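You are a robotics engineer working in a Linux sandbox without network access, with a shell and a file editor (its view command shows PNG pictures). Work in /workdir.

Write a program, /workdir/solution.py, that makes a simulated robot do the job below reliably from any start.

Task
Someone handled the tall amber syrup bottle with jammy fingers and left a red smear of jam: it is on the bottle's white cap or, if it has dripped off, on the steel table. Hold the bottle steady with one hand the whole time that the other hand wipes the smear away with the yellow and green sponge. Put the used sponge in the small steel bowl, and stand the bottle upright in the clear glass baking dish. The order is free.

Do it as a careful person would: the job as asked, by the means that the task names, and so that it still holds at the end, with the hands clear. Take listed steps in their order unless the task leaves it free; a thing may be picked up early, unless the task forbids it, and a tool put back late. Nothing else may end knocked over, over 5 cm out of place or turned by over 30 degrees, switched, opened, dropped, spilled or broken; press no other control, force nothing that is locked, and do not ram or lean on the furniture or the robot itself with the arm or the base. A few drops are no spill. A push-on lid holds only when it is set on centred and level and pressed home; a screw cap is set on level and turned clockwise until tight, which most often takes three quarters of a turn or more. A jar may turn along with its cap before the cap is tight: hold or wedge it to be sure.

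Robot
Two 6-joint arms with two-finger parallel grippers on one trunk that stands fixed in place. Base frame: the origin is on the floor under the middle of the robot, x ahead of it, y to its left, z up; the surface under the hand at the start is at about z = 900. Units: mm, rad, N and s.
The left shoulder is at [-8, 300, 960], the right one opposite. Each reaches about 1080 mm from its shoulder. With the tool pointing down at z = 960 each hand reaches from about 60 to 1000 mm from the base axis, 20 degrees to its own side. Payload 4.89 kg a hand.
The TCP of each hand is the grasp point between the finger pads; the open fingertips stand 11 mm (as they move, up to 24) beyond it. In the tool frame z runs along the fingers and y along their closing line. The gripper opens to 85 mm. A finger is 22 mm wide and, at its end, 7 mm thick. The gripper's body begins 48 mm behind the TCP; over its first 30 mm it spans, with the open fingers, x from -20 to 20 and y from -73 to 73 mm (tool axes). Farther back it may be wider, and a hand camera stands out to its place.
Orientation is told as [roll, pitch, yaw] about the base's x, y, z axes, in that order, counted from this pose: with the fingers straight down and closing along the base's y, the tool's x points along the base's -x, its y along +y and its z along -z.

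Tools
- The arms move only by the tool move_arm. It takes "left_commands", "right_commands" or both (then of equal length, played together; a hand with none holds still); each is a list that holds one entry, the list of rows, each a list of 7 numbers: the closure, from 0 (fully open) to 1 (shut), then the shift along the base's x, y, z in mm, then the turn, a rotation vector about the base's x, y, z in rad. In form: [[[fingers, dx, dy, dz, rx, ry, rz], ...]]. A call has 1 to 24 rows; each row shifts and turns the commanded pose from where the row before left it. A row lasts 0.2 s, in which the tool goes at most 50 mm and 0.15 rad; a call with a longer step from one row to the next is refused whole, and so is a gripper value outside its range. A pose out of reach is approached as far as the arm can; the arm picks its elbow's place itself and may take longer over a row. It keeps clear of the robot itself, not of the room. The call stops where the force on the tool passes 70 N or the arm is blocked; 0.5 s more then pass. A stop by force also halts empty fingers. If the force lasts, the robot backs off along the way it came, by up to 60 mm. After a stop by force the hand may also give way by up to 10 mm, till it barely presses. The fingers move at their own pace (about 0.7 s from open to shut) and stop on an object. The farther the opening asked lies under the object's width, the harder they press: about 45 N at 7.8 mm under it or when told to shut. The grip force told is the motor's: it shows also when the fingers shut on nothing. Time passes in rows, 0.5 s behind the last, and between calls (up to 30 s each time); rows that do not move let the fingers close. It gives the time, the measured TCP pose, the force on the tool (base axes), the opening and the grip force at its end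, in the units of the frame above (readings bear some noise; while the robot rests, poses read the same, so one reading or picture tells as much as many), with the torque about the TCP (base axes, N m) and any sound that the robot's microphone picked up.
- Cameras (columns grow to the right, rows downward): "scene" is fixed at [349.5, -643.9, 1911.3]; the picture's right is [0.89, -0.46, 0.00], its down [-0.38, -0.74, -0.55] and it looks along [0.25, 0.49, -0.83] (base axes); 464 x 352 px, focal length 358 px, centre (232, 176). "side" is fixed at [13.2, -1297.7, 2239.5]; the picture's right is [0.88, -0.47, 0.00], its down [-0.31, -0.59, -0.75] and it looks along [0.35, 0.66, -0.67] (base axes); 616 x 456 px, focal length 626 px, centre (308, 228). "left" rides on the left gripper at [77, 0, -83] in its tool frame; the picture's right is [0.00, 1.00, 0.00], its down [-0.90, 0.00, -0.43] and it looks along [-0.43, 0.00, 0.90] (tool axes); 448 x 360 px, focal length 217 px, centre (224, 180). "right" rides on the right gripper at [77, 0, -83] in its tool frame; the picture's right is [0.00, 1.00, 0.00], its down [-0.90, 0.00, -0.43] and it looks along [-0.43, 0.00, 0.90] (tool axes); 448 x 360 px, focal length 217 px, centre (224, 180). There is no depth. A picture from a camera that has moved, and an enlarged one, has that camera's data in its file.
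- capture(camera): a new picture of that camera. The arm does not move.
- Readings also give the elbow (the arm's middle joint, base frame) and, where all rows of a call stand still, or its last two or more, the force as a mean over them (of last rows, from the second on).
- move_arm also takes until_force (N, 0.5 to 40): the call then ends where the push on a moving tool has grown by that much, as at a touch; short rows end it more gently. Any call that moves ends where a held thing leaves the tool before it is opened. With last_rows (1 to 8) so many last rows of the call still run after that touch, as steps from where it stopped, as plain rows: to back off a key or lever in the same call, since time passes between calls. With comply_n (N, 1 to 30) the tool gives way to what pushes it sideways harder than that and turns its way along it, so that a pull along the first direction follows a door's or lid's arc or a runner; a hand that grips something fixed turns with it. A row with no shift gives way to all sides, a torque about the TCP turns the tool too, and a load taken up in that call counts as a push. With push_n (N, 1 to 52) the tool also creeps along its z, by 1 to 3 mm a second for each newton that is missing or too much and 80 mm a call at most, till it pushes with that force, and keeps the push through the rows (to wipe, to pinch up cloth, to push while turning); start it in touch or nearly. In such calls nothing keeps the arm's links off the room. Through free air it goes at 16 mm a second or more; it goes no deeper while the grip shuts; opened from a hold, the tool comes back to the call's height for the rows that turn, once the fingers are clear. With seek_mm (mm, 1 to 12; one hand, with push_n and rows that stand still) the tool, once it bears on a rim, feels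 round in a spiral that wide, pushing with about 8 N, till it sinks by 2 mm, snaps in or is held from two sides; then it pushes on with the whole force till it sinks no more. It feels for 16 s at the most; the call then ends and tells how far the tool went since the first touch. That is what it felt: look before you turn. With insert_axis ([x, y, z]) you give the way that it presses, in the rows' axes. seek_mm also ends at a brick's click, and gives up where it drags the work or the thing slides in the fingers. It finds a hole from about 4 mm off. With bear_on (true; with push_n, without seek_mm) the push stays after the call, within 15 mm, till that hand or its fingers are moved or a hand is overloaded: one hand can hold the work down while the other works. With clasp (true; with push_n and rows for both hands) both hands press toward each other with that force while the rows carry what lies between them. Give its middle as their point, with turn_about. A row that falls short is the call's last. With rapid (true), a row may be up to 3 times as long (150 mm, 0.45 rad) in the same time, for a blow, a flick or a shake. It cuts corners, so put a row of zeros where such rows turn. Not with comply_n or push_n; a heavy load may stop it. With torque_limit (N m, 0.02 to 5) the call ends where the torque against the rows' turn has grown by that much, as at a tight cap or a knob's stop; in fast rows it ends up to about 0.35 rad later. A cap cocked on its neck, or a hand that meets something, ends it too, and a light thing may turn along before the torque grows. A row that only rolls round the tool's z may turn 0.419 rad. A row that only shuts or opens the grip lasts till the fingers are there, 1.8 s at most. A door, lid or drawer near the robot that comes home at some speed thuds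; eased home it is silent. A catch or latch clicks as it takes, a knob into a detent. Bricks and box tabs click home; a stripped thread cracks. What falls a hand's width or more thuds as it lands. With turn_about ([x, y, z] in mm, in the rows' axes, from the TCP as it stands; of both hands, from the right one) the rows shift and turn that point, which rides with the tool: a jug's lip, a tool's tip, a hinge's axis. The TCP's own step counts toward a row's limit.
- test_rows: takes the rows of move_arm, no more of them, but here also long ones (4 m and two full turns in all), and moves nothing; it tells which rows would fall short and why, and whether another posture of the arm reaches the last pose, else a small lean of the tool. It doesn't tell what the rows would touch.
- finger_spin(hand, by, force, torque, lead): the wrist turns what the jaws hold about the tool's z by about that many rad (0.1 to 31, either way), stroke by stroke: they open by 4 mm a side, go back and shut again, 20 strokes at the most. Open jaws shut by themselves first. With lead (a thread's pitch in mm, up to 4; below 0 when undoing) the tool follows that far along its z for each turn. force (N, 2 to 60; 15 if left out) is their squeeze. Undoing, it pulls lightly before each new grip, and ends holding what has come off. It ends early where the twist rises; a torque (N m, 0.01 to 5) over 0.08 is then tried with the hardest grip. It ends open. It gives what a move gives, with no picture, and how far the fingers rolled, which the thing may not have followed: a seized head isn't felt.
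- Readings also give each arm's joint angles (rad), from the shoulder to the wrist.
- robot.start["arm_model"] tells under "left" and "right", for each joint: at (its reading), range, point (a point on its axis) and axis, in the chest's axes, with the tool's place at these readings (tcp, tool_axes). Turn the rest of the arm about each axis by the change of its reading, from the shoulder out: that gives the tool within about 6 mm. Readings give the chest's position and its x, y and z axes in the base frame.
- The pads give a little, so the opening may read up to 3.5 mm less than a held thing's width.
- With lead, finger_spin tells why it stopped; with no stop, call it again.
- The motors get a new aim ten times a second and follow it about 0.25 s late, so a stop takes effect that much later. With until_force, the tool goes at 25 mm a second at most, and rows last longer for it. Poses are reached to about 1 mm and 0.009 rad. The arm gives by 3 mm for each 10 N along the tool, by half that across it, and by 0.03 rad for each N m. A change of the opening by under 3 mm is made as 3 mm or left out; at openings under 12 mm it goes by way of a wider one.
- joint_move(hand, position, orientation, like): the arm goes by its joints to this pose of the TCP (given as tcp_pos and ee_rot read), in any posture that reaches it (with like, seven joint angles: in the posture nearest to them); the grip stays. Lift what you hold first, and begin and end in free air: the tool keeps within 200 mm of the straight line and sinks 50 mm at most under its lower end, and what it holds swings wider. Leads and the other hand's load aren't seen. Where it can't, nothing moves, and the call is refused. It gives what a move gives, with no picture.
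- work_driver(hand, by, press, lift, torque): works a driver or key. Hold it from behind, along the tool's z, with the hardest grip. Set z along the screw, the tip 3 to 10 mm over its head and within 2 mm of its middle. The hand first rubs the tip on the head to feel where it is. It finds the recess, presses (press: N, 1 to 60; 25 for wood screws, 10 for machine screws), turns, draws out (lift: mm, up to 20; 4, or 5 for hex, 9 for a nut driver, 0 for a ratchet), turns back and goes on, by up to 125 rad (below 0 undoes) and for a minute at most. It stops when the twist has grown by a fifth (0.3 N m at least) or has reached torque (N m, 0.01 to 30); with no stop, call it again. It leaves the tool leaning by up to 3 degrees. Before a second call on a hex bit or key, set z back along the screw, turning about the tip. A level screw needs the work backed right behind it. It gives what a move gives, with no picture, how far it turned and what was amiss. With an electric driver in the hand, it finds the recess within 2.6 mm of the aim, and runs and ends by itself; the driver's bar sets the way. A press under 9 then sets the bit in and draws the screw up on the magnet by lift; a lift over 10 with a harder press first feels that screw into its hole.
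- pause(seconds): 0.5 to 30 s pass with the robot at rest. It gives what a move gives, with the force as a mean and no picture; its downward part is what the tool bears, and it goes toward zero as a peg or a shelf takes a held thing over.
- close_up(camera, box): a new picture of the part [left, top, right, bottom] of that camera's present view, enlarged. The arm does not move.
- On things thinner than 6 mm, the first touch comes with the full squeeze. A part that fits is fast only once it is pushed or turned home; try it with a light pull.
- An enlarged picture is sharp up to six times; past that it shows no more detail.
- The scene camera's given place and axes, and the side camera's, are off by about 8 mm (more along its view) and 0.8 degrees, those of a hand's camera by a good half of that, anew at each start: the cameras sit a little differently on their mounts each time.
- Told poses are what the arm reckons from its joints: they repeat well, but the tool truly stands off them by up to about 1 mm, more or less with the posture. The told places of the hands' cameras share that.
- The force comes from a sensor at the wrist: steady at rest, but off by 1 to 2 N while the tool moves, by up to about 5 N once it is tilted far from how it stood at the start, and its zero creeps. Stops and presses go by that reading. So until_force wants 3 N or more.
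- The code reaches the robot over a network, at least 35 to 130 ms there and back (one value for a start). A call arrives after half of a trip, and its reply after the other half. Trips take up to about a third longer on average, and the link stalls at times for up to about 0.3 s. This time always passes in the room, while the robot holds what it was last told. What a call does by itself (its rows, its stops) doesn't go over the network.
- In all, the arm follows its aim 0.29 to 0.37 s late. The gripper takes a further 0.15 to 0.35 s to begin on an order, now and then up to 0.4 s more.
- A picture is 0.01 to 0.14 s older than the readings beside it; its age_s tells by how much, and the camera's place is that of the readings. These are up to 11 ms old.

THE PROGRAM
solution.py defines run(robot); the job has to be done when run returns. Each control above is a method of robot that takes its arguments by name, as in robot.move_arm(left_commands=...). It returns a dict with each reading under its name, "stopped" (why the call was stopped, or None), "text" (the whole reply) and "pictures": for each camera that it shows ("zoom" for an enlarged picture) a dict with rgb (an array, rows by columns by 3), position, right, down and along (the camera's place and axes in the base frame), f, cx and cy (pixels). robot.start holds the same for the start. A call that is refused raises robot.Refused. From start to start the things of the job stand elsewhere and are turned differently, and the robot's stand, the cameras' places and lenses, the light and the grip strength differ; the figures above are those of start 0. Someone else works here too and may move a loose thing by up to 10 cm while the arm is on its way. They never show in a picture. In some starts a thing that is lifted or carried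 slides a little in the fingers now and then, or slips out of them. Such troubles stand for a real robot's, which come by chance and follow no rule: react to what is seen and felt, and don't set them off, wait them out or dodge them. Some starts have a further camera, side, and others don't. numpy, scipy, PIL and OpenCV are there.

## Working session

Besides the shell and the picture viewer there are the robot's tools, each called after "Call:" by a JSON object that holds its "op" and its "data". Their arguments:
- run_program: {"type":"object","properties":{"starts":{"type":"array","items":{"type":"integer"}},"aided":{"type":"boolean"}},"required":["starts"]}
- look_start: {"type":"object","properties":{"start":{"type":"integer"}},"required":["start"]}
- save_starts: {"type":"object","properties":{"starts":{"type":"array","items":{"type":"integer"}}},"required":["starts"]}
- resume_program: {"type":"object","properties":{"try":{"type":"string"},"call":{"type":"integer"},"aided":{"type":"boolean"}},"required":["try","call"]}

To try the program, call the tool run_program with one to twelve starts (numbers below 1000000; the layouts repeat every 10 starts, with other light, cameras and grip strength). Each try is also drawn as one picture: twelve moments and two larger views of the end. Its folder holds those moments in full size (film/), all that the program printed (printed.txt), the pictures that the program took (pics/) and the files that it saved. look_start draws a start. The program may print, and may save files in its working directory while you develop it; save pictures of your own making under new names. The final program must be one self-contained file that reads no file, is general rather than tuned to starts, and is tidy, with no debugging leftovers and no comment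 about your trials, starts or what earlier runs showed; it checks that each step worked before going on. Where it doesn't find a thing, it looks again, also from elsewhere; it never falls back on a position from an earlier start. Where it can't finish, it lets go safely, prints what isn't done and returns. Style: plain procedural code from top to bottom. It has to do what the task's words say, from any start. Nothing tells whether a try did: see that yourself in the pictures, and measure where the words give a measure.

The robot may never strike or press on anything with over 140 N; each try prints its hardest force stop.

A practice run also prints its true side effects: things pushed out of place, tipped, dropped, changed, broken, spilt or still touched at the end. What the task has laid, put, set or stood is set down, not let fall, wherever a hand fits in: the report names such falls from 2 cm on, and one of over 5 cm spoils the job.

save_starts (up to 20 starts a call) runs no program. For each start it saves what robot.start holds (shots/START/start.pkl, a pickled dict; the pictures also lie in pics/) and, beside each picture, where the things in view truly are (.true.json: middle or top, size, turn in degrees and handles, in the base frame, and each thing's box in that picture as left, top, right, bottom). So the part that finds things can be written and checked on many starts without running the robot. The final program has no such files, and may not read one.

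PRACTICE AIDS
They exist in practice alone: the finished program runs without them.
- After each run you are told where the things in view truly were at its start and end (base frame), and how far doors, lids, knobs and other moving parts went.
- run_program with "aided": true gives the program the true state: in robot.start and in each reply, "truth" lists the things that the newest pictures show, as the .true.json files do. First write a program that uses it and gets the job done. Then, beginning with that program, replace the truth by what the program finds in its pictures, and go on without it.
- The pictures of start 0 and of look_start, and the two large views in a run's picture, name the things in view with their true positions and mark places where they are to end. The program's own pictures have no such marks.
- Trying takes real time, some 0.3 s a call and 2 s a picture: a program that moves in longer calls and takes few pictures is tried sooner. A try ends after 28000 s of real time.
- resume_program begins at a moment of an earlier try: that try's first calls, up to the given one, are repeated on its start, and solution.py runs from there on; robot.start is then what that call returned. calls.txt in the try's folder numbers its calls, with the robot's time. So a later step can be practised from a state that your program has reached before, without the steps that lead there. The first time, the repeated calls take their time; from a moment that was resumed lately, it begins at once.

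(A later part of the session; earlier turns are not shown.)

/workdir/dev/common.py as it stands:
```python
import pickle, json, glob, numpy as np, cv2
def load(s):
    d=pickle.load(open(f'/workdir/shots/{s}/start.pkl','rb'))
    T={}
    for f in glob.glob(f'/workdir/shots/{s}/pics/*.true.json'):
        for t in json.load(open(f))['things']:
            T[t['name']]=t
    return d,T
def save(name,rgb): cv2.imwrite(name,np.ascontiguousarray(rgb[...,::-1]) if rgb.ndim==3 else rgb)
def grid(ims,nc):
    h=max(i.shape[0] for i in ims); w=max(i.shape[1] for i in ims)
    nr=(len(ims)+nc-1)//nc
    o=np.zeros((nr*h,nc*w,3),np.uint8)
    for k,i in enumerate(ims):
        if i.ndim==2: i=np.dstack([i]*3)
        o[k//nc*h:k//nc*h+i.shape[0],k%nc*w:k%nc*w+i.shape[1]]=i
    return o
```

View /workdir/dev/g_scene.png

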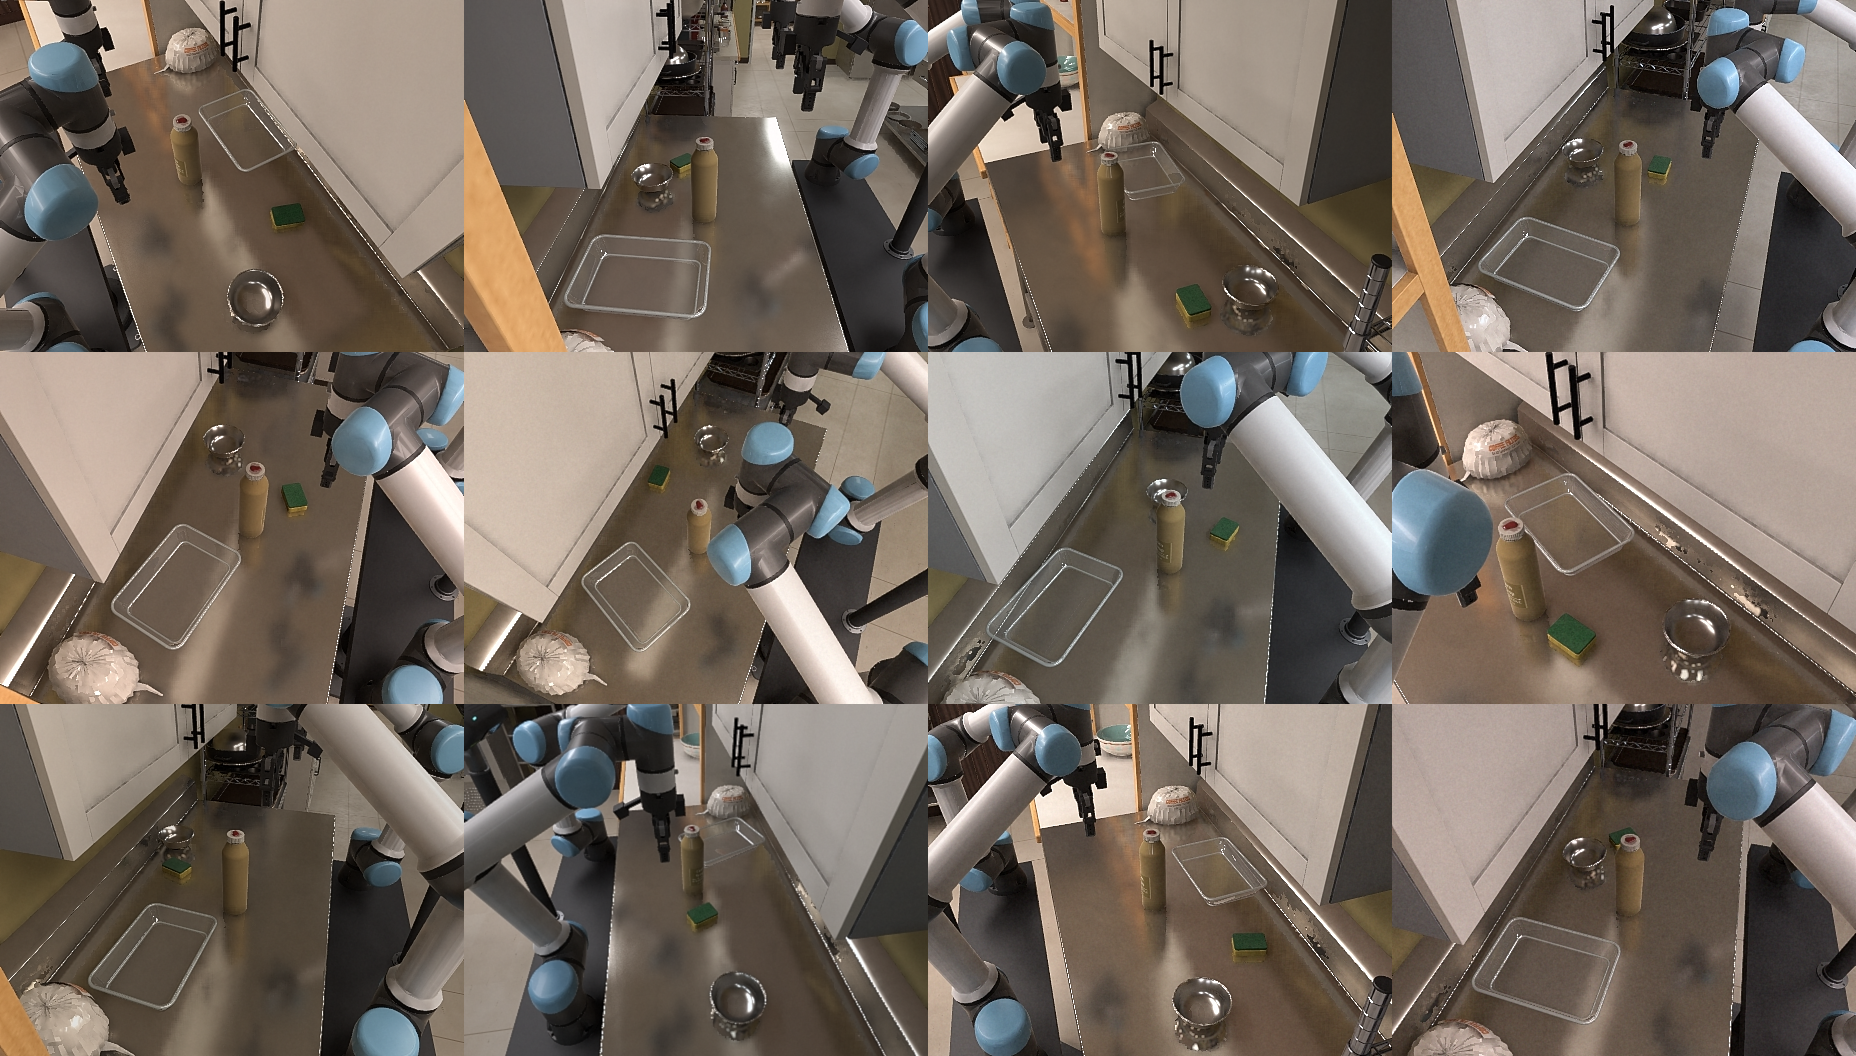

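View /workdir/dev/g_left.png

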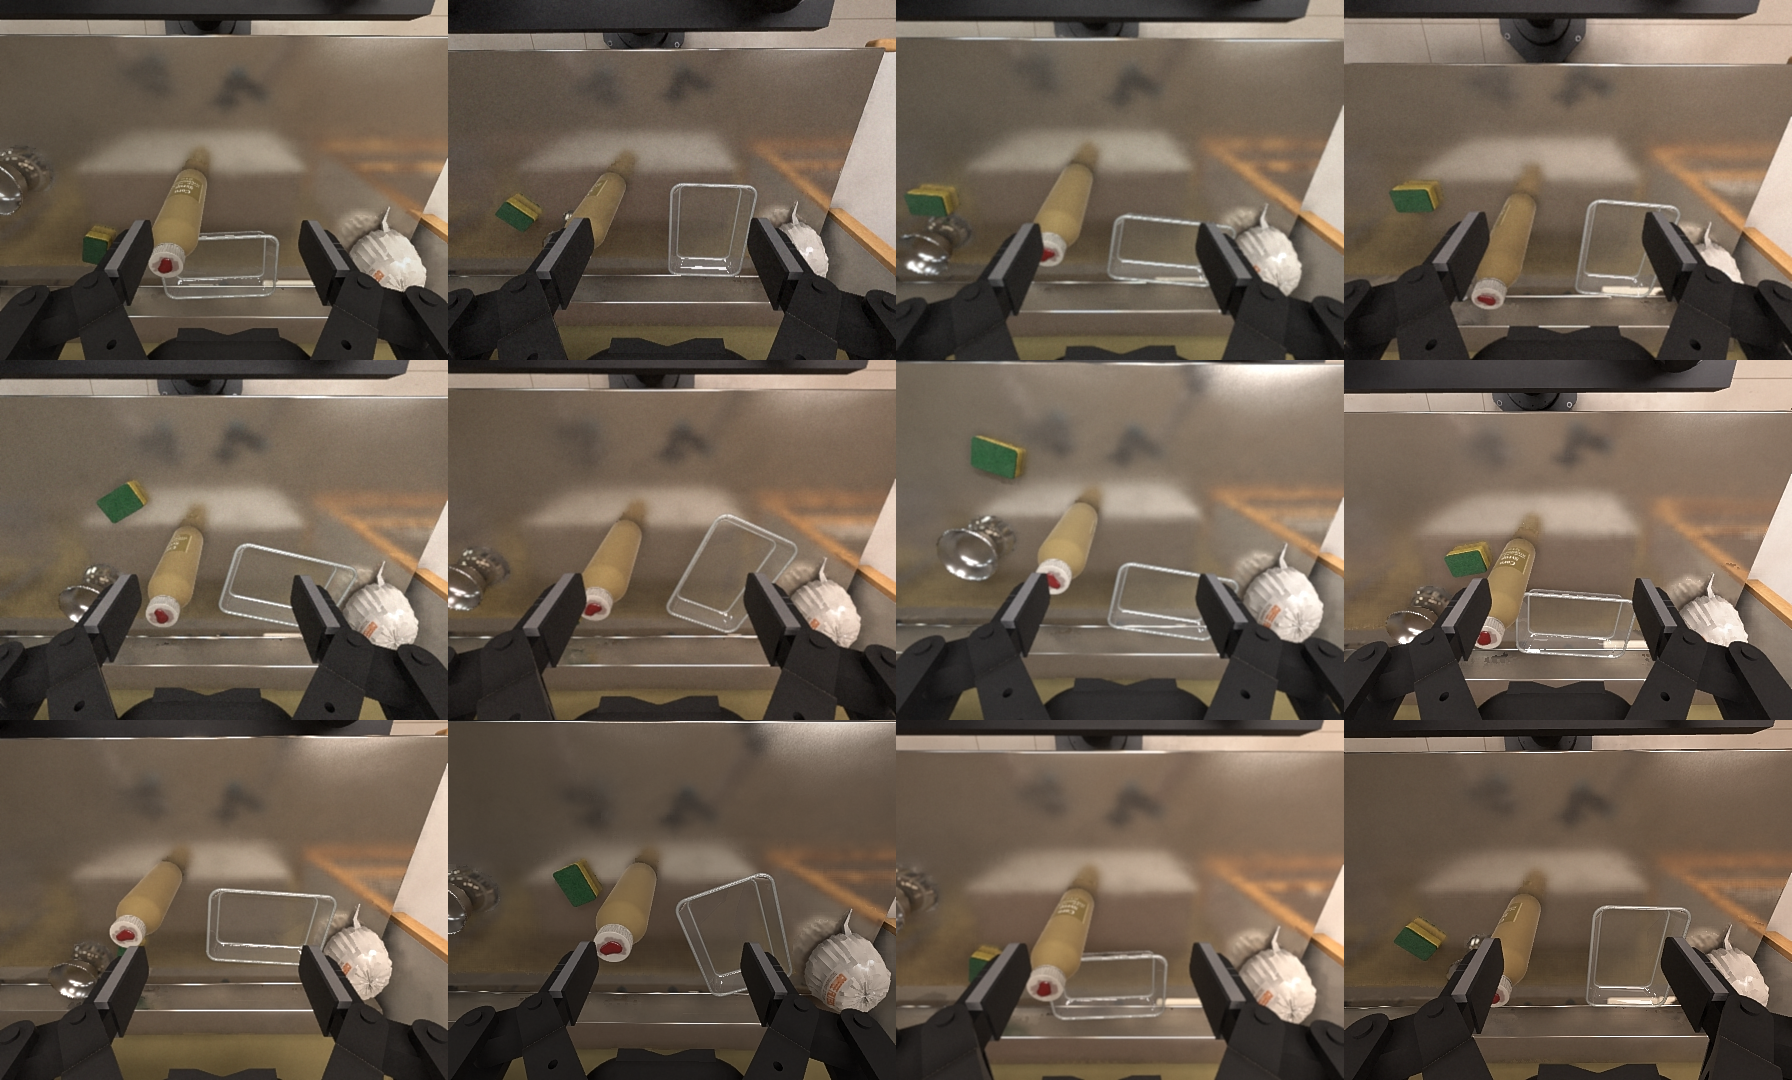

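View /workdir/dev/g_side.png

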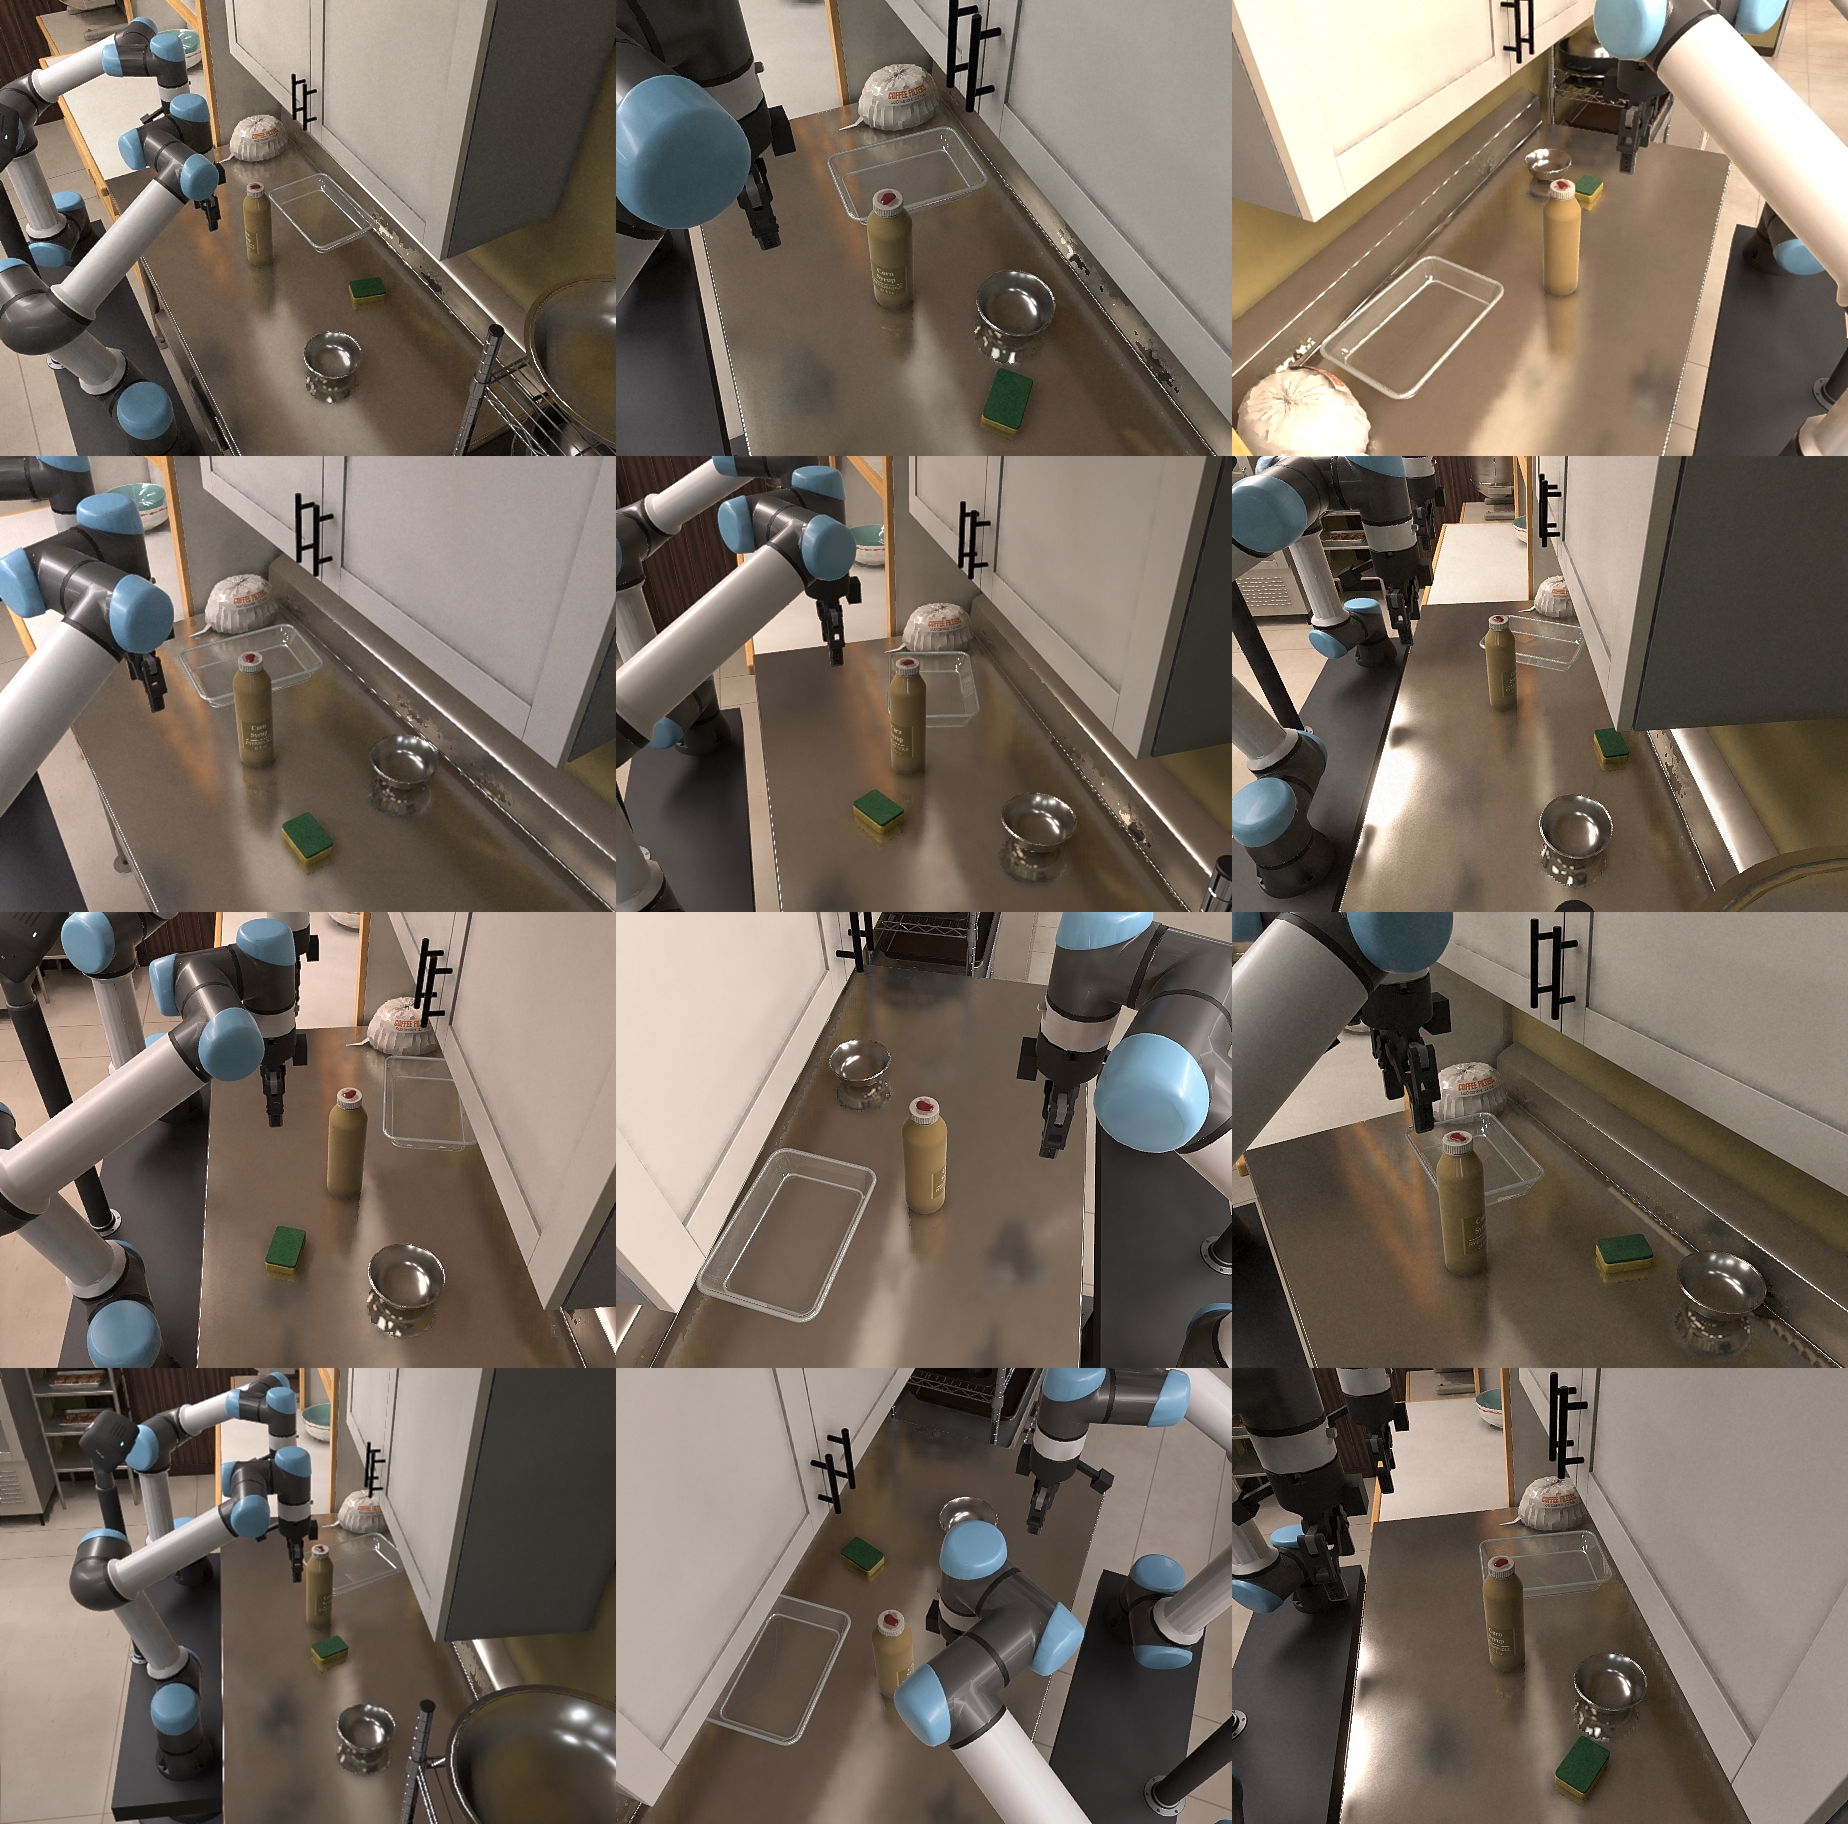

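Call:
{"op": "save_starts", "data": {"starts": [20,21,22,23,24,25,26,27,28,29,100030,200031,300032,400033,500034,600035,700036,800037,900038,999999]}}

```text
shots/20: start.pkl, pics/000_scene.true.json, pics/000_right.true.json, pics/000_left.true.json, pics/000_side.true.json
shots/21: start.pkl, pics/000_scene.true.json, pics/000_right.true.json, pics/000_left.true.json, pics/000_side.true.json
shots/22: start.pkl, pics/000_scene.true.json, pics/000_right.true.json, pics/000_left.true.json, pics/000_side.true.json
shots/23: start.pkl, pics/000_scene.true.json, pics/000_right.true.json, pics/000_left.true.json, pics/000_side.true.json
shots/24: start.pkl, pics/000_scene.true.json, pics/000_right.true.json, pics/000_left.true.json, pics/000_side.true.json
shots/25: start.pkl, pics/000_scene.true.json, pics/000_right.true.json, pics/000_left.true.json, pics/000_side.true.json
shots/26: start.pkl, pics/000_scene.true.json, pics/000_right.true.json, pics/000_left.true.json, pics/000_side.true.json
shots/27: start.pkl, pics/000_scene.true.json, pics/000_right.true.json, pics/000_left.true.json, pics/000_side.true.json
shots/28: start.pkl, pics/000_scene.true.json, pics/000_right.true.json, pics/000_left.true.json, pics/000_side.true.json
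shots/29: start.pkl, pics/000_scene.true.json, pics/000_right.true.json, pics/000_left.true.json, pics/000_side.true.json
shots/100030: start.pkl, pics/000_scene.true.json, pics/000_right.true.json, pics/000_left.true.json, pics/000_side.true.json
shots/200031: start.pkl, pics/000_scene.true.json, pics/000_right.true.json, pics/000_left.true.json, pics/000_side.true.json
shots/300032: start.pkl, pics/000_scene.true.json, pics/000_right.true.json, pics/000_left.true.json, pics/000_side.true.json
shots/400033: start.pkl, pics/000_scene.true.json, pics/000_right.true.json, pics/000_left.true.json, pics/000_side.true.json
shots/500034: start.pkl, pics/000_scene.true.json, pics/000_right.true.json, pics/000_left.true.json, pics/000_side.true.json
shots/600035: start.pkl, pics/000_scene.true.json, pics/000_right.true.json, pics/000_left.true.json, pics/000_side.true.json
shots/700036: start.pkl, pics/000_scene.true.json, pics/000_right.true.json, pics/000_left.true.json, pics/000_side.true.json
shots/800037: start.pkl, pics/000_scene.true.json, pics/000_right.true.json, pics/000_left.true.json, pics/000_side.true.json
shots/900038: start.pkl, pics/000_scene.true.json, pics/000_right.true.json, pics/000_left.true.json, pics/000_side.true.json
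shots/999999: start.pkl, pics/000_scene.true.json, pics/000_right.true.json, pics/000_left.true.json, pics/000_side.true.json
```

```bash
cd /workdir/dev; cat >> common.py <<'E'
def ray(p,u,v):
    d=np.array(p['along'])+np.array(p['right'])*(u-p['cx'])/p['f']+np.array(p['down'])*(v-p['cy'])/p['f']
    return d/np.linalg.norm(d)
def proj(p,X):
    d=np.asarray(X,float)-p['position']
    z=d@p['along']
    return np.stack([p['cx']+p['f']*(d@p['right'])/z,p['cy']+p['f']*(d@p['down'])/z],-1)
def onz(p,u,v,z):
    d=ray(p,u,v); return p['position']+d*(z-p['position'][2])/d[2]
def tri(obs):
    A=np.zeros((3,3));b=np.zeros(3)
    for p,u,v in obs:
        d=ray(p,u,v);M=np.eye(3)-np.outer(d,d);A+=M;b+=M@p['position']
    X=np.linalg.solve(A,b)
    return X.round(0),[np.round(proj(p,X)-[u,v],1) for p,u,v in obs]
def ortho(p,z,x0=100,x1=1100,y0=-800,y1=800,res=2):
    xs=np.arange(x1,x0,-res);ys=np.arange(y1,y0,-res)
    Y,X=np.meshgrid(ys,xs)
    uv=proj(p,np.stack([X,Y,np.full_like(X,z,dtype=float)],-1)).astype(np.float32)-0.5
    return cv2.remap(p['rgb'],uv[...,0],uv[...,1],cv2.INTER_LINEAR)
E
python3 -c "
from common import *
P=lambda s,c: load(s)[0]['pictures'][c]
print('L0 right corner',tri([(P(0,'scene'),404,277),(P(0,'side'),441,260),(P(10,'scene'),1305-928,848-704)]))
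print('L0 handle bottom',tri([(P(0,'scene'),236,71),(P(0,'side'),305,129),(P(10,'scene'),1197-928,772-704),(P(10,'side'),837-616,1512-1368)]))
print('L1 left corner',tri([(P(1,'scene'),600-464,189),(P(11,'scene'),1459-1392,943-704)]))
for s in range(10):
    p=P(s,'left'); g=p['rgb'].mean(2)
    o=ortho(p,900,x0=50,x1=1200)
    if s==0: ims=[]
    ims.append(o)
save('o.png',grid(ims,3))
"
```

```text
L0 right corner (array([ 629., -636., 1446.]), [array([17.6, 10.9]), array([-10.5, -26.6]), array([-2.9, 26.7])])
L0 handle bottom (array([ 664.,  -67., 1359.]), [array([ 2.7, -0.4]), array([ 0.3, -5.3]), array([-2.5,  4.8]), array([1.7, 0.2])])
L1 left corner (array([ 673.,  476., 1367.]), [array([-3.9, -2.7]), array([3.6, 2.6])])
```

View /workdir/dev/o.png

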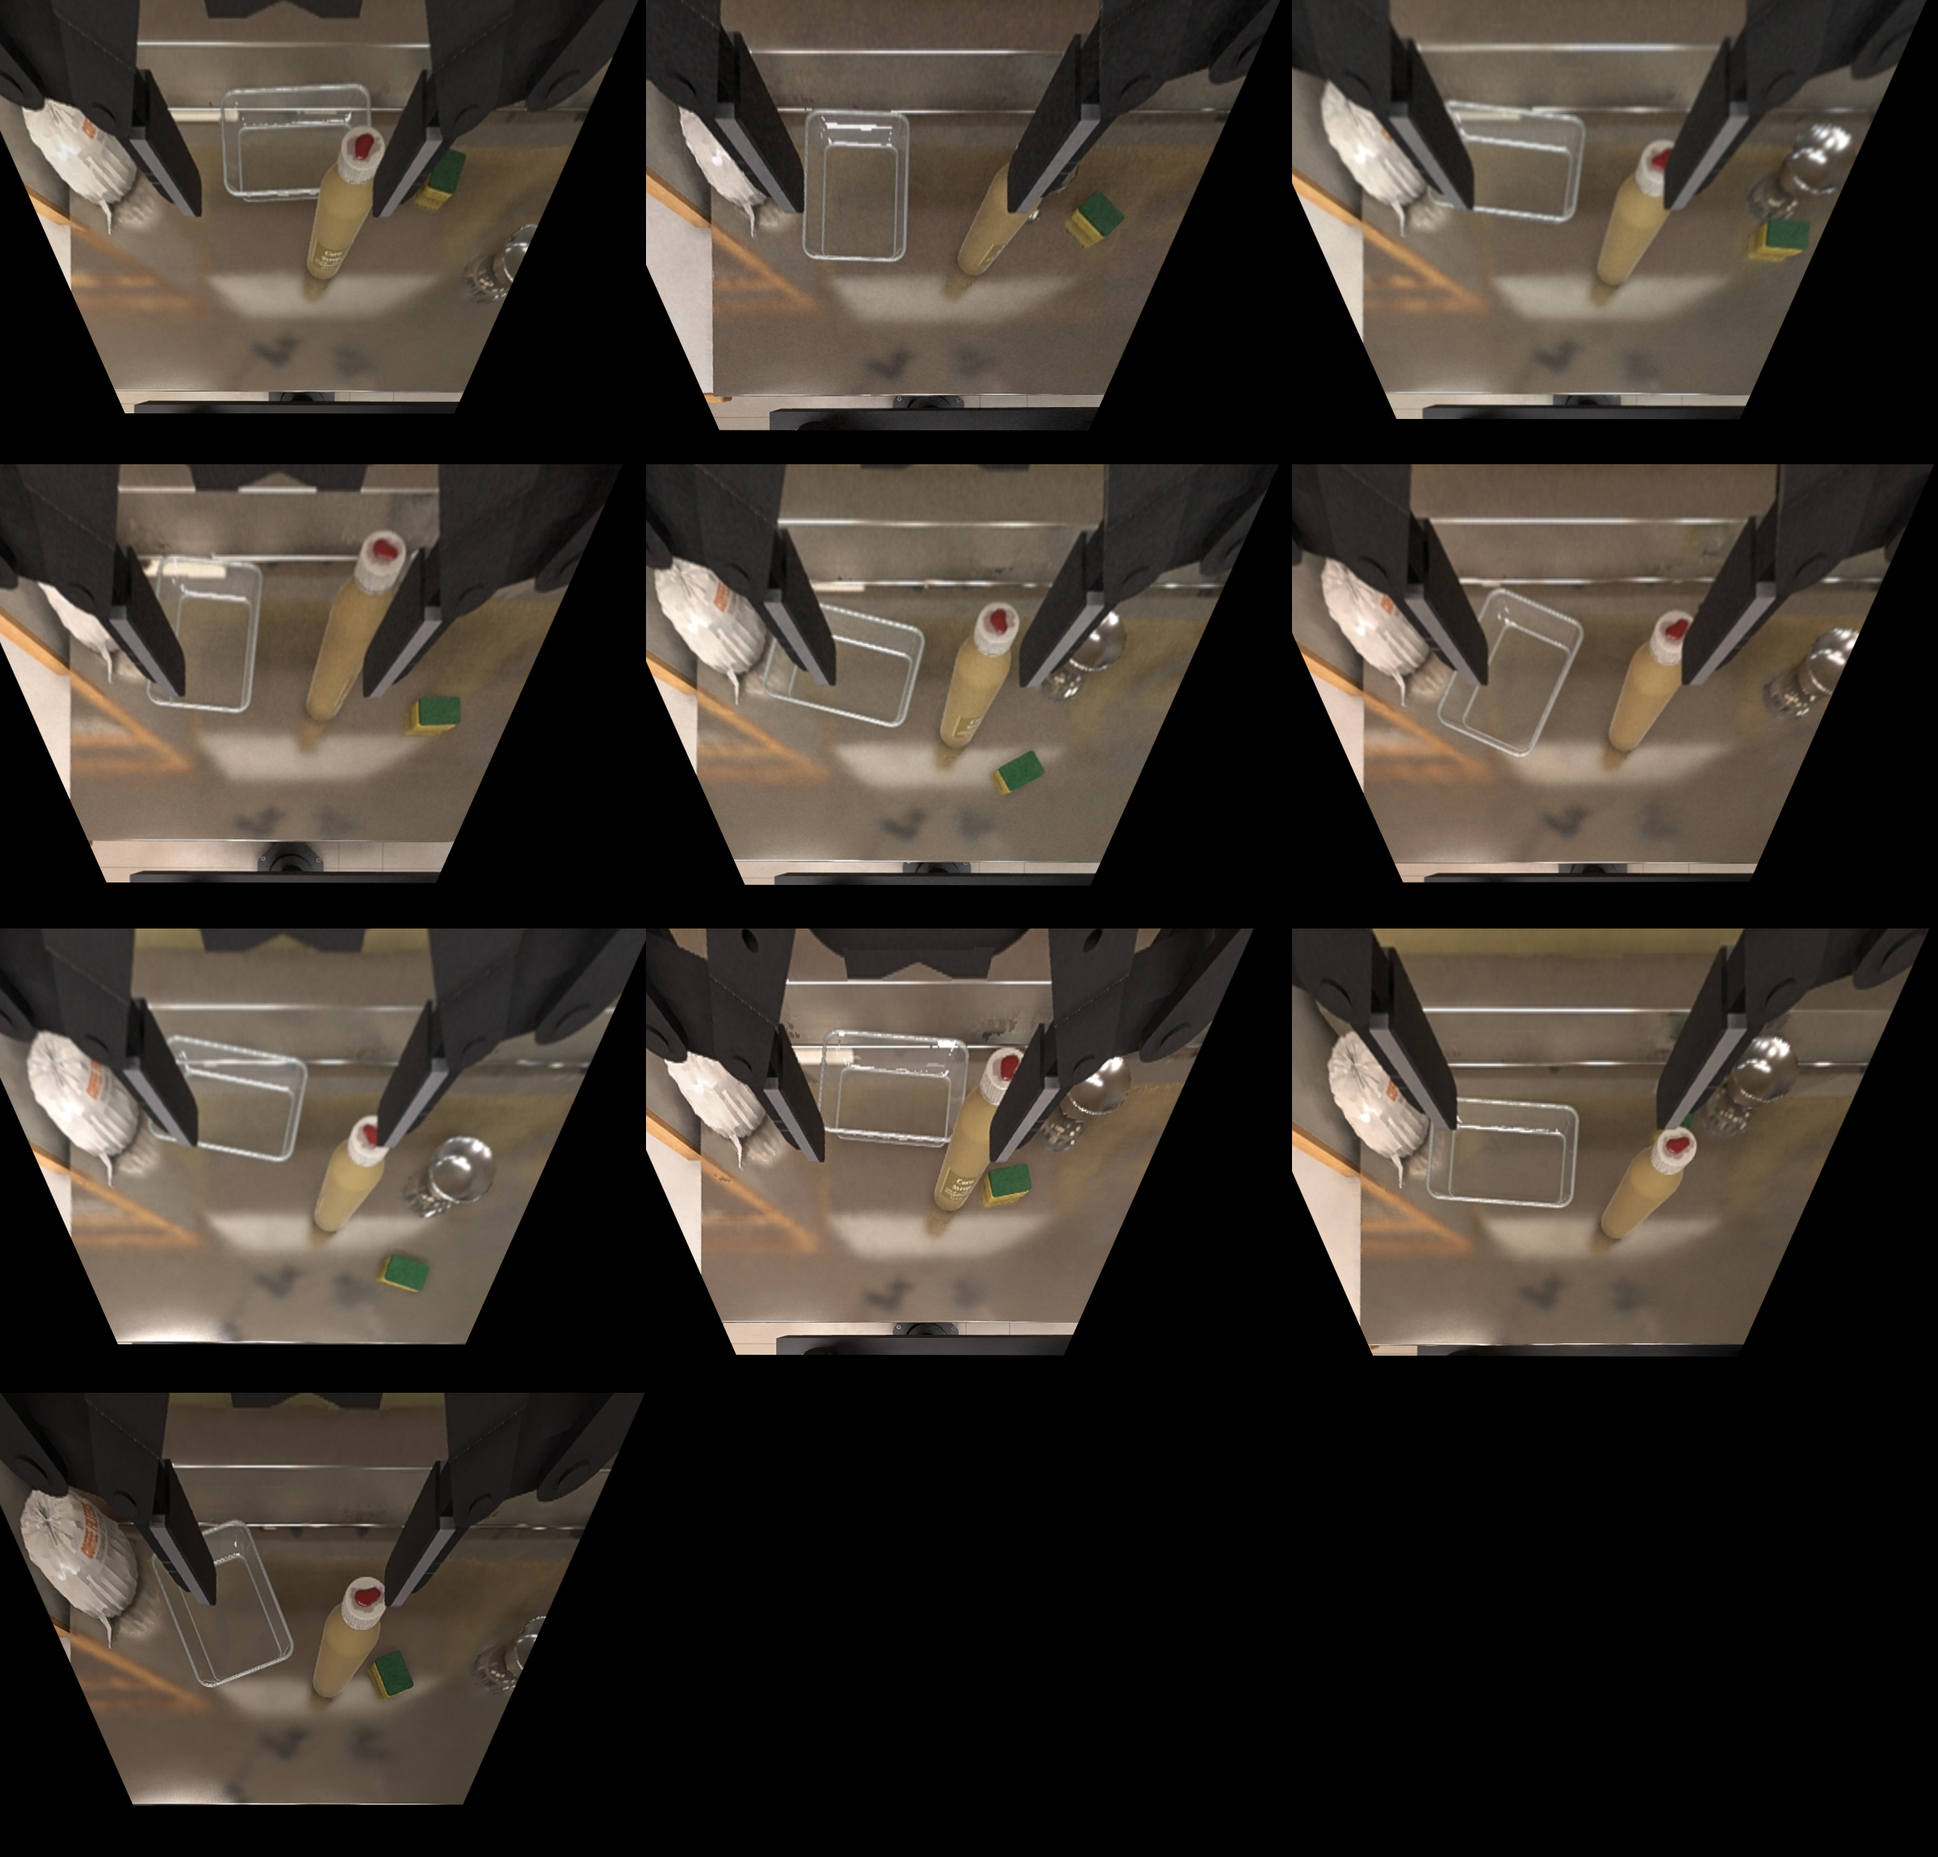

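```bash
cd /workdir/dev; cat >> common.py <<'E'
import os
ALL=sorted(int(s) for s in os.listdir('/workdir/shots'))
E
python3 -c "
from common import *
from scipy import ndimage as N
E={}
ims=[]
for s in ALL:
    d,T=load(s)
    for c in ['left','right']:
        p=d['pictures'][c]; y=p['position'][1]
        o=ortho(p,900,x0=100,x1=1200,y0=y-150,y1=y+150,res=1).astype(float).mean(2)
        pr=np.median(o,1); xs=np.arange(1200,100,-1)
        r=pr-N.grey_opening(pr,25)
        a=(xs>1020)&(xs<1200)
        xt=xs[a][r[a].argmax()]
        u,v=proj(p,[xt,y,900])
        b=(xs>840)&(xs<990)
        f=(xs<300)&(pr>0)&(np.roll(pr,-4)>0)
        g=np.gradient(pr)
        E.setdefault(s%10,[]).append((xs[f][g[f].argmax()],xs[b][r[b].argmax()]))
    b=np.array(T['corn syrup bottle']['centre']);b[2]=1175
    for c in ['scene','side']:
      if c in d['pictures']:
        p=d['pictures'][c];u,v=proj(p,b)
        ims.append(cv2.resize(cv2.getRectSubPix(p['rgb'],(30,30),(u,v)),(60,60)))
      else: print('no side',s)
for k,v in E.items(): print(k,np.median(v,0),np.array(v).T.tolist())
save('o.png',grid(ims,20))
"
```

```text
0 [218. 924.] [[234, 229, 224, 233, 188, 174, 191, 212], [930, 932, 895, 937, 923, 918, 922, 925]]
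1 [218.5 923.5] [[225, 228, 220, 183, 217, 226, 180, 215], [924, 926, 923, 932, 913, 911, 934, 913]]
2 [223.5 918.5] [[228, 228, 178, 224, 181, 228, 223, 221], [928, 917, 909, 926, 912, 920, 921, 911]]
3 [272.5 965. ] [[271, 275, 274, 275, 268, 269, 263, 275], [969, 960, 959, 982, 964, 966, 975, 963]]
4 [220.5 920. ] [[219, 223, 195, 231, 224, 219, 222, 208], [907, 924, 928, 914, 934, 916, 935, 907]]
5 [219. 920.] [[216, 233, 189, 219, 223, 225, 218, 219], [910, 918, 920, 920, 925, 920, 918, 923]]
6 [173. 870.] [[178, 172, 183, 170, 168, 174, 179, 172], [870, 864, 869, 861, 870, 880, 891, 871]]
7 [221.5 911.5] [[224, 213, 225, 223, 183, 182, 220, 224], [908, 907, 912, 921, 911, 931, 906, 928]]
8 [174.  871.5] [[173, 164, 175, 182, 170, 176, 299, 170], [864, 865, 875, 871, 873, 882, 872, 857]]
9 [186.  872.5] [[184, 266, 222, 171, 200, 180, 188, 177], [873, 875, 872, 860, 869, 878, 871, 879]]
```

View /workdir/dev/o.png

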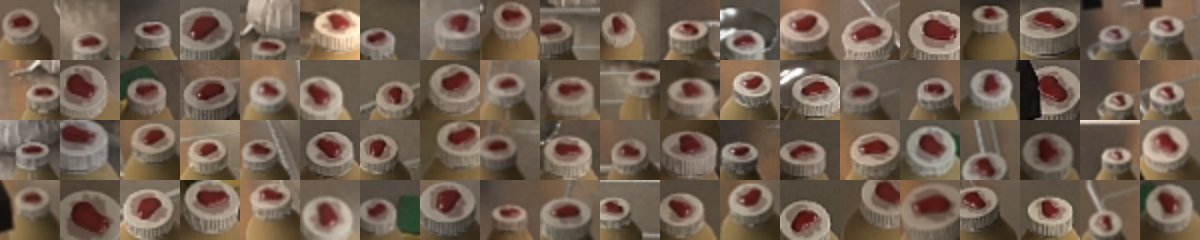

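```bash
cd /workdir/dev; cat >> common.py <<'E'
OFF={0:0,1:0,2:0,3:50,4:0,5:0,6:-50,7:0,8:-50,9:-50}
E
cat > cab.py <<'E'
from common import *
from scipy import ndimage as N
V=[]
for s in ALL:
    d,T=load(s)
    for c in ['scene','side']:
        p=d['pictures'][c]; g=np.log(p['rgb'].astype(np.float32).mean(2)+5)
        V.append((p,OFF[s%10],N.gaussian_gradient_magnitude(g,3),N.gaussian_filter(N.grey_closing(g,15)-g,2)))
def val(P,k):
    S=np.zeros(P.shape[:-1]);W=S.copy()
    for v in V:
        p=v[0];uv=proj(p,P+[v[1],0,0]);h,w=v[2].shape
        ok=(uv[...,0]>0)&(uv[...,0]<w-1)&(uv[...,1]>0)&(uv[...,1]<h-1)
        S+=ok*v[k][uv[...,1].clip(0,h-1).astype(int),uv[...,0].clip(0,w-1).astype(int)];W+=ok
    return S/np.maximum(W,10)
G=np.stack(np.meshgrid(np.arange(600,800,5.),np.arange(-450,400,50.),np.arange(1250,1450,5.),indexing='ij'),-1)
s=val(G,2).mean(1);i=np.unravel_index(s.argmax(),s.shape);xc,_,zc=G[i[0],0,i[1]];print('edge',xc,zc,s.max())
for rng in [(-750,-400),(350,700)]:
    G=np.stack(np.meshgrid([xc],np.arange(*rng,5.),np.arange(zc,zc+150,10.),indexing='ij'),-1)
    s=val(G,2).mean(2)[0];print('end',G[0,s.argmax(),0],s.max())
G=np.stack(np.meshgrid(np.arange(600,740,6.),np.arange(-150,100,6.),np.arange(1300,1600,10.),indexing='ij'),-1)
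s=val(G,3);m=s>0.7*s.max();print('handles',G[m].min(0),G[m].max(0))
np.set_printoptions(linewidth=200)
print(G[:,0,0,0]);print((s.max((1,2))*100).astype(int));print(G[0,:,0,1]);print((s.max((0,2))*100).astype(int));print((s.max((0,1))*100).astype(int))
E
python3 cab.py
cat > /workdir/solution.py <<'E'
import numpy as np, pickle
from scipy.spatial.transform import Rotation as Rot
R0=np.diag([-1.,1,-1])
def rot(st,h): return Rot.from_euler('xyz',st[h+'_ee_rot']).as_matrix()@R0
def eul(R): return Rot.from_matrix(R@R0.T).as_euler('xyz').tolist()
def level(head,dip=0.0):
    z=np.array([np.cos(head)*np.cos(dip),np.sin(head)*np.cos(dip),-np.sin(dip)])
    y=np.array([np.sin(head),-np.cos(head),0]); return np.column_stack([np.cross(y,z),y,z])
S={}
def go(robot,h,p,R=None,grip=0,step=40,**k):
    st=S['st']; d=np.array(p)-st[h+'_tcp_pos']
    r=np.zeros(3) if R is None else Rot.from_matrix(R@rot(st,h).T).as_rotvec()
    n=int(max(1,np.ceil(np.linalg.norm(d)/step),np.ceil(np.linalg.norm(r)/0.14)))
    rows=[[grip,*(d/n),*(r/n)]]*n
    for i in range(0,n,24):
        S['st']=st=robot.move_arm(**{h+'_commands':[rows[i:i+24]]},**k)
    show(h); return st
def show(h):
    st=S['st'];print(st['time_s'],h,st['stopped'],*[st[h+k] for k in['_tcp_pos','_ee_rot','_contact_force','_torque','_opening','_grasp_force','_joint angles']],list(st.get('pictures',{})))
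def run(robot):
    S['st']=robot.start
    print(robot.start['truth'])
    print([a for a in dir(robot) if a[0]!='_'])
    T={t['name']:t for t in robot.start['truth']} if isinstance(robot.start['truth'],list) else {t['name']:t for t in robot.start['truth']['things']}
    b=np.array(T['corn syrup bottle']['centre'])
    head=np.radians(-50); R=level(head,0.1); a=np.array([np.cos(head),np.sin(head),0])
    st=go(robot,'left',[420,330,1300]); print(st['text'])
    p=b-a*170;p[2]=1200
    print(robot.test_rows(left_commands=[[[0,*(p-st['left_tcp_pos']),*Rot.from_matrix(R@rot(st,'left').T).as_rotvec()]]])['text'])
    S['st']=robot.joint_move(hand='left',position=p.tolist(),orientation=eul(R),like=[0.3,-0.4,0,2.2,3.3,-1.57,0]);show('left');print(S['st']['text'])
    robot.capture(camera='scene');robot.capture(camera='side');r=robot.capture(camera='left');print(r['text'],list(r))
    r=robot.close_up(camera='left',box=[112,90,336,270]);print(r['text'],{k:(v if k!='rgb' else v.shape) for k,v in r['pictures']['zoom'].items()})
E
cat > kin.py <<'E'
from common import *
from scipy.spatial.transform import Rotation as Rot
from scipy.optimize import least_squares
M=load(0)[0]['arm_model']
def fk(h,q):
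    m=M[h];R=np.eye(3);t=np.array([0,0,960.]);pts=[];ax=[]
    for i in range(7):
        p=np.array(m['point'][i]);a=np.array(m['axis'][i])
        pts.append(R@p+t);ax.append(R@a)
        Q=Rot.from_rotvec(a*(q[i]-m['at'][i])).as_matrix()
        t=t+R@(p-Q@p);R=R@Q
    return R@m['tcp']+t,R@np.array(m['tool_axes']).T,np.array(pts),np.array(ax)
def ik(h,p,R,q0):
    idx=[0,1,3,4,5,6];rg=np.array(M[h]['range'])[idx]
    def f(x):
        q=np.zeros(7);q[idx]=x;a,B,_,_=fk(h,q)
        return np.r_[(a-p)/200,Rot.from_matrix(B@R.T).as_rotvec()]
    r=least_squares(f,np.clip(np.array(q0)[idx],rg[:,0]+1e-3,rg[:,1]-1e-3),bounds=rg.T);q=np.zeros(7);q[idx]=r.x
    return q,np.linalg.norm(r.fun)
def level(head,dip=0.0):
    z=np.array([np.cos(head)*np.cos(dip),np.sin(head)*np.cos(dip),-np.sin(dip)])
    y=np.array([np.sin(head),-np.cos(head),0]); return np.column_stack([np.cross(y,z),y,z])
def allik(h,p,R):
    out=[];rg=np.array(M[h]['range']);rng=np.random.default_rng(0)
    for k in range(30):
        q,e=ik(h,p,R,rng.uniform(rg[:,0],rg[:,1]))
        if e<2e-3 and not any(abs(q-o).max()<0.05 for o in out): out.append(q)
    return out
if __name__=='__main__':
  for hd in [-20,-45,-70,-90]:
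    for back,z in [(0,1040),(130,1040),(130,1200)]:
        R=level(np.radians(hd),0.1);p=np.array([540,0,z])-back*R[:,2]*[1,1,0]
        for q in allik('left',p,R):
            pts=fk('left',q)[2]
            if abs(q[0])<1.6: print(hd,back,z,q.round(2),'elbow',pts[3].round(),'w1',pts[4].round(),'w2',pts[5].round(),'w3',pts[6].round())
E
python3 kin.py
```

```text
edge 675.0 1350.0 0.08334389019518056
end [ 675. -620. 1350.] 0.04854177498230229
end [ 675.  635. 1350.] 0.03782331007034597
handles [ 624. -150. 1400.] [ 666.  -18. 1520.]
[600. 606. 612. 618. 624. 630. 636. 642. 648. 654. 660. 666. 672. 678. 684. 690. 696. 702. 708. 714. 720. 726. 732. 738.]
[ 88 104 114 118 125 138 145 169 172 158 139 129 113  89  82  78  75  71  66  63  61  63  62  60]
[-150. -144. -138. -132. -126. -120. -114. -108. -102.  -96.  -90.  -84.  -78.  -72.  -66.  -60.  -54.  -48.  -42.  -36.  -30.  -24.  -18.  -12.   -6.    0.    6.   12.   18.   24.   30.   36.   42.
   48.   54.   60.   66.   72.   78.   84.   90.   96.]
[120 135 138 133 141 133 136 144 147 150 143 147 150 151 164 168 169 172 167 154 139 137 123 107 101  95  93  88  89  85  80  80  79  78  75  76  75  72  71  71  70  71]
[ 56  65  69  69  71  76  80  89  93 109 133 150 166 161 155 160 159 161 159 172 168 143 138 117 110 102  80  64  61  59]
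-20 0 1040 [ 0.6   0.19  0.    1.95  0.47 -1.82  0.03] elbow [ 123.  368. 1377.] w1 [ 394.  181. 1164.] w2 [ 322.   77. 1164.] w3 [ 407.   48. 1054.]
-20 130 1040 [ 0.72 -0.05  0.    2.22  0.49 -1.94  0.04] elbow [  40.  428. 1384.] w1 [ 284.  215. 1164.] w2 [ 200.  120. 1164.] w3 [ 286.   93. 1054.]
-20 130 1200 [-1.56 -1.61  0.    1.88 -1.01  0.36  0.27] elbow [ 64.  -5. 942.] w1 [  65.   99. 1320.] w2 [ 192.   98. 1320.] w3 [ 286.   93. 1214.]
-20 130 1200 [ 0.72 -0.2   0.    1.91  0.03 -1.94  0.04] elbow [  -9.  471. 1376.] w1 [ 284.  215. 1324.] w2 [ 200.  120. 1324.] w3 [ 286.   93. 1214.]
-45 0 1040 [ 0.33  0.14  0.    2.02  0.48 -1.12 -0.05] elbow [ 114.  394. 1381.] w1 [ 422.  287. 1164.] w2 [ 380.  167. 1163.] w3 [ 440.  100. 1054.]
-45 130 1040 [ 0.11 -0.19  0.    2.34  0.45 -0.9  -0.08] elbow [ -22.  422. 1377.] w1 [ 305.  387. 1163.] w2 [ 291.  260. 1163.] w3 [ 349.  191. 1054.]
-45 130 1200 [ 0.11 -0.34  0.    2.01 -0.03 -0.9  -0.08] elbow [ -84.  428. 1360.] w1 [ 305.  387. 1323.] w2 [ 291.  260. 1323.] w3 [ 349.  191. 1214.]
-70 0 1040 [0.15 0.57 0.   2.12 4.05 0.5  2.96] elbow [ 285.  380. 1318.] w1 [456. 355. 966.] w2 [437. 229. 966.] w3 [ 492.  133. 1054.]
-70 0 1040 [ 0.15  0.26  0.    1.87  0.35 -0.5  -0.18] elbow [ 168.  397. 1370.] w1 [ 497.  349. 1162.] w2 [ 478.  223. 1162.] w3 [ 492.  133. 1054.]
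-70 130 1040 [-0.18  0.4   0.    2.43  3.87  0.2   2.61] elbow [ 223.  443. 1352.] w1 [340. 464. 978.] w2 [363. 339. 978.] w3 [ 447.  254. 1054.]
-70 130 1040 [-0.18  0.16  0.    2.03  0.09 -0.2  -0.53] elbow [ 128.  425. 1379.] w1 [ 441.  482. 1150.] w2 [ 464.  357. 1150.] w3 [ 447.  254. 1054.]
-70 130 1200 [-0.18 -0.05  0.    2.3   3.28  0.2   2.61] elbow [  40.  409. 1384.] w1 [ 340.  464. 1138.] w2 [ 363.  339. 1138.] w3 [ 447.  254. 1214.]
-70 130 1200 [-0.18  0.    0.    1.76 -0.34 -0.2  -0.53] elbow [  62.  413. 1385.] w1 [ 441.  482. 1310.] w2 [ 464.  357. 1310.] w3 [ 447.  254. 1214.]
-90 0 1040 [0.09 0.52 0.   2.06 3.32 0.14 2.32] elbow [ 271.  393. 1328.] w1 [479. 374. 996.] w2 [467. 248. 996.] w3 [ 540.  141. 1054.]
-90 0 1040 [ 0.09  0.56  0.    1.52 -0.32 -0.14 -0.82] elbow [ 283.  392. 1321.] w1 [ 625.  361. 1132.] w2 [ 613.  234. 1132.] w3 [ 540.  141. 1054.]
-90 130 1040 [-0.18  0.69  0.    1.79  4.57 -0.2  -2.63] elbow [ 329.  461. 1286.] w1 [566. 504. 977.] w2 [589. 379. 977.] w3 [ 540.  271. 1054.]
-90 130 1040 [-0.18  0.22  0.    1.96  1.12  0.2   0.51] elbow [ 152.  430. 1375.] w1 [ 469.  487. 1151.] w2 [ 492.  361. 1151.] w3 [ 540.  271. 1054.]
-90 130 1200 [-0.18  0.44  0.    1.69  4.22 -0.2  -2.63] elbow [ 239.  445. 1345.] w1 [ 566.  504. 1137.] w2 [ 589.  379. 1137.] w3 [ 540.  271. 1214.]
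-90 130 1200 [-0.18  0.07  0.    1.69  0.7   0.2   0.51] elbow [  90.  418. 1384.] w1 [ 469.  487. 1311.] w2 [ 492.  361. 1311.] w3 [ 540.  271. 1214.]
```

```bash
cd /workdir; sed -i 's/like=\[0.3,-0.4,0,2.2,3.3,-1.57,0\]/like=[0.1,-0.3,0,2.0,0,-0.9,0]/; s/np.radians(-50)/np.radians(-42)/' solution.py
```

```text
(no output)
```

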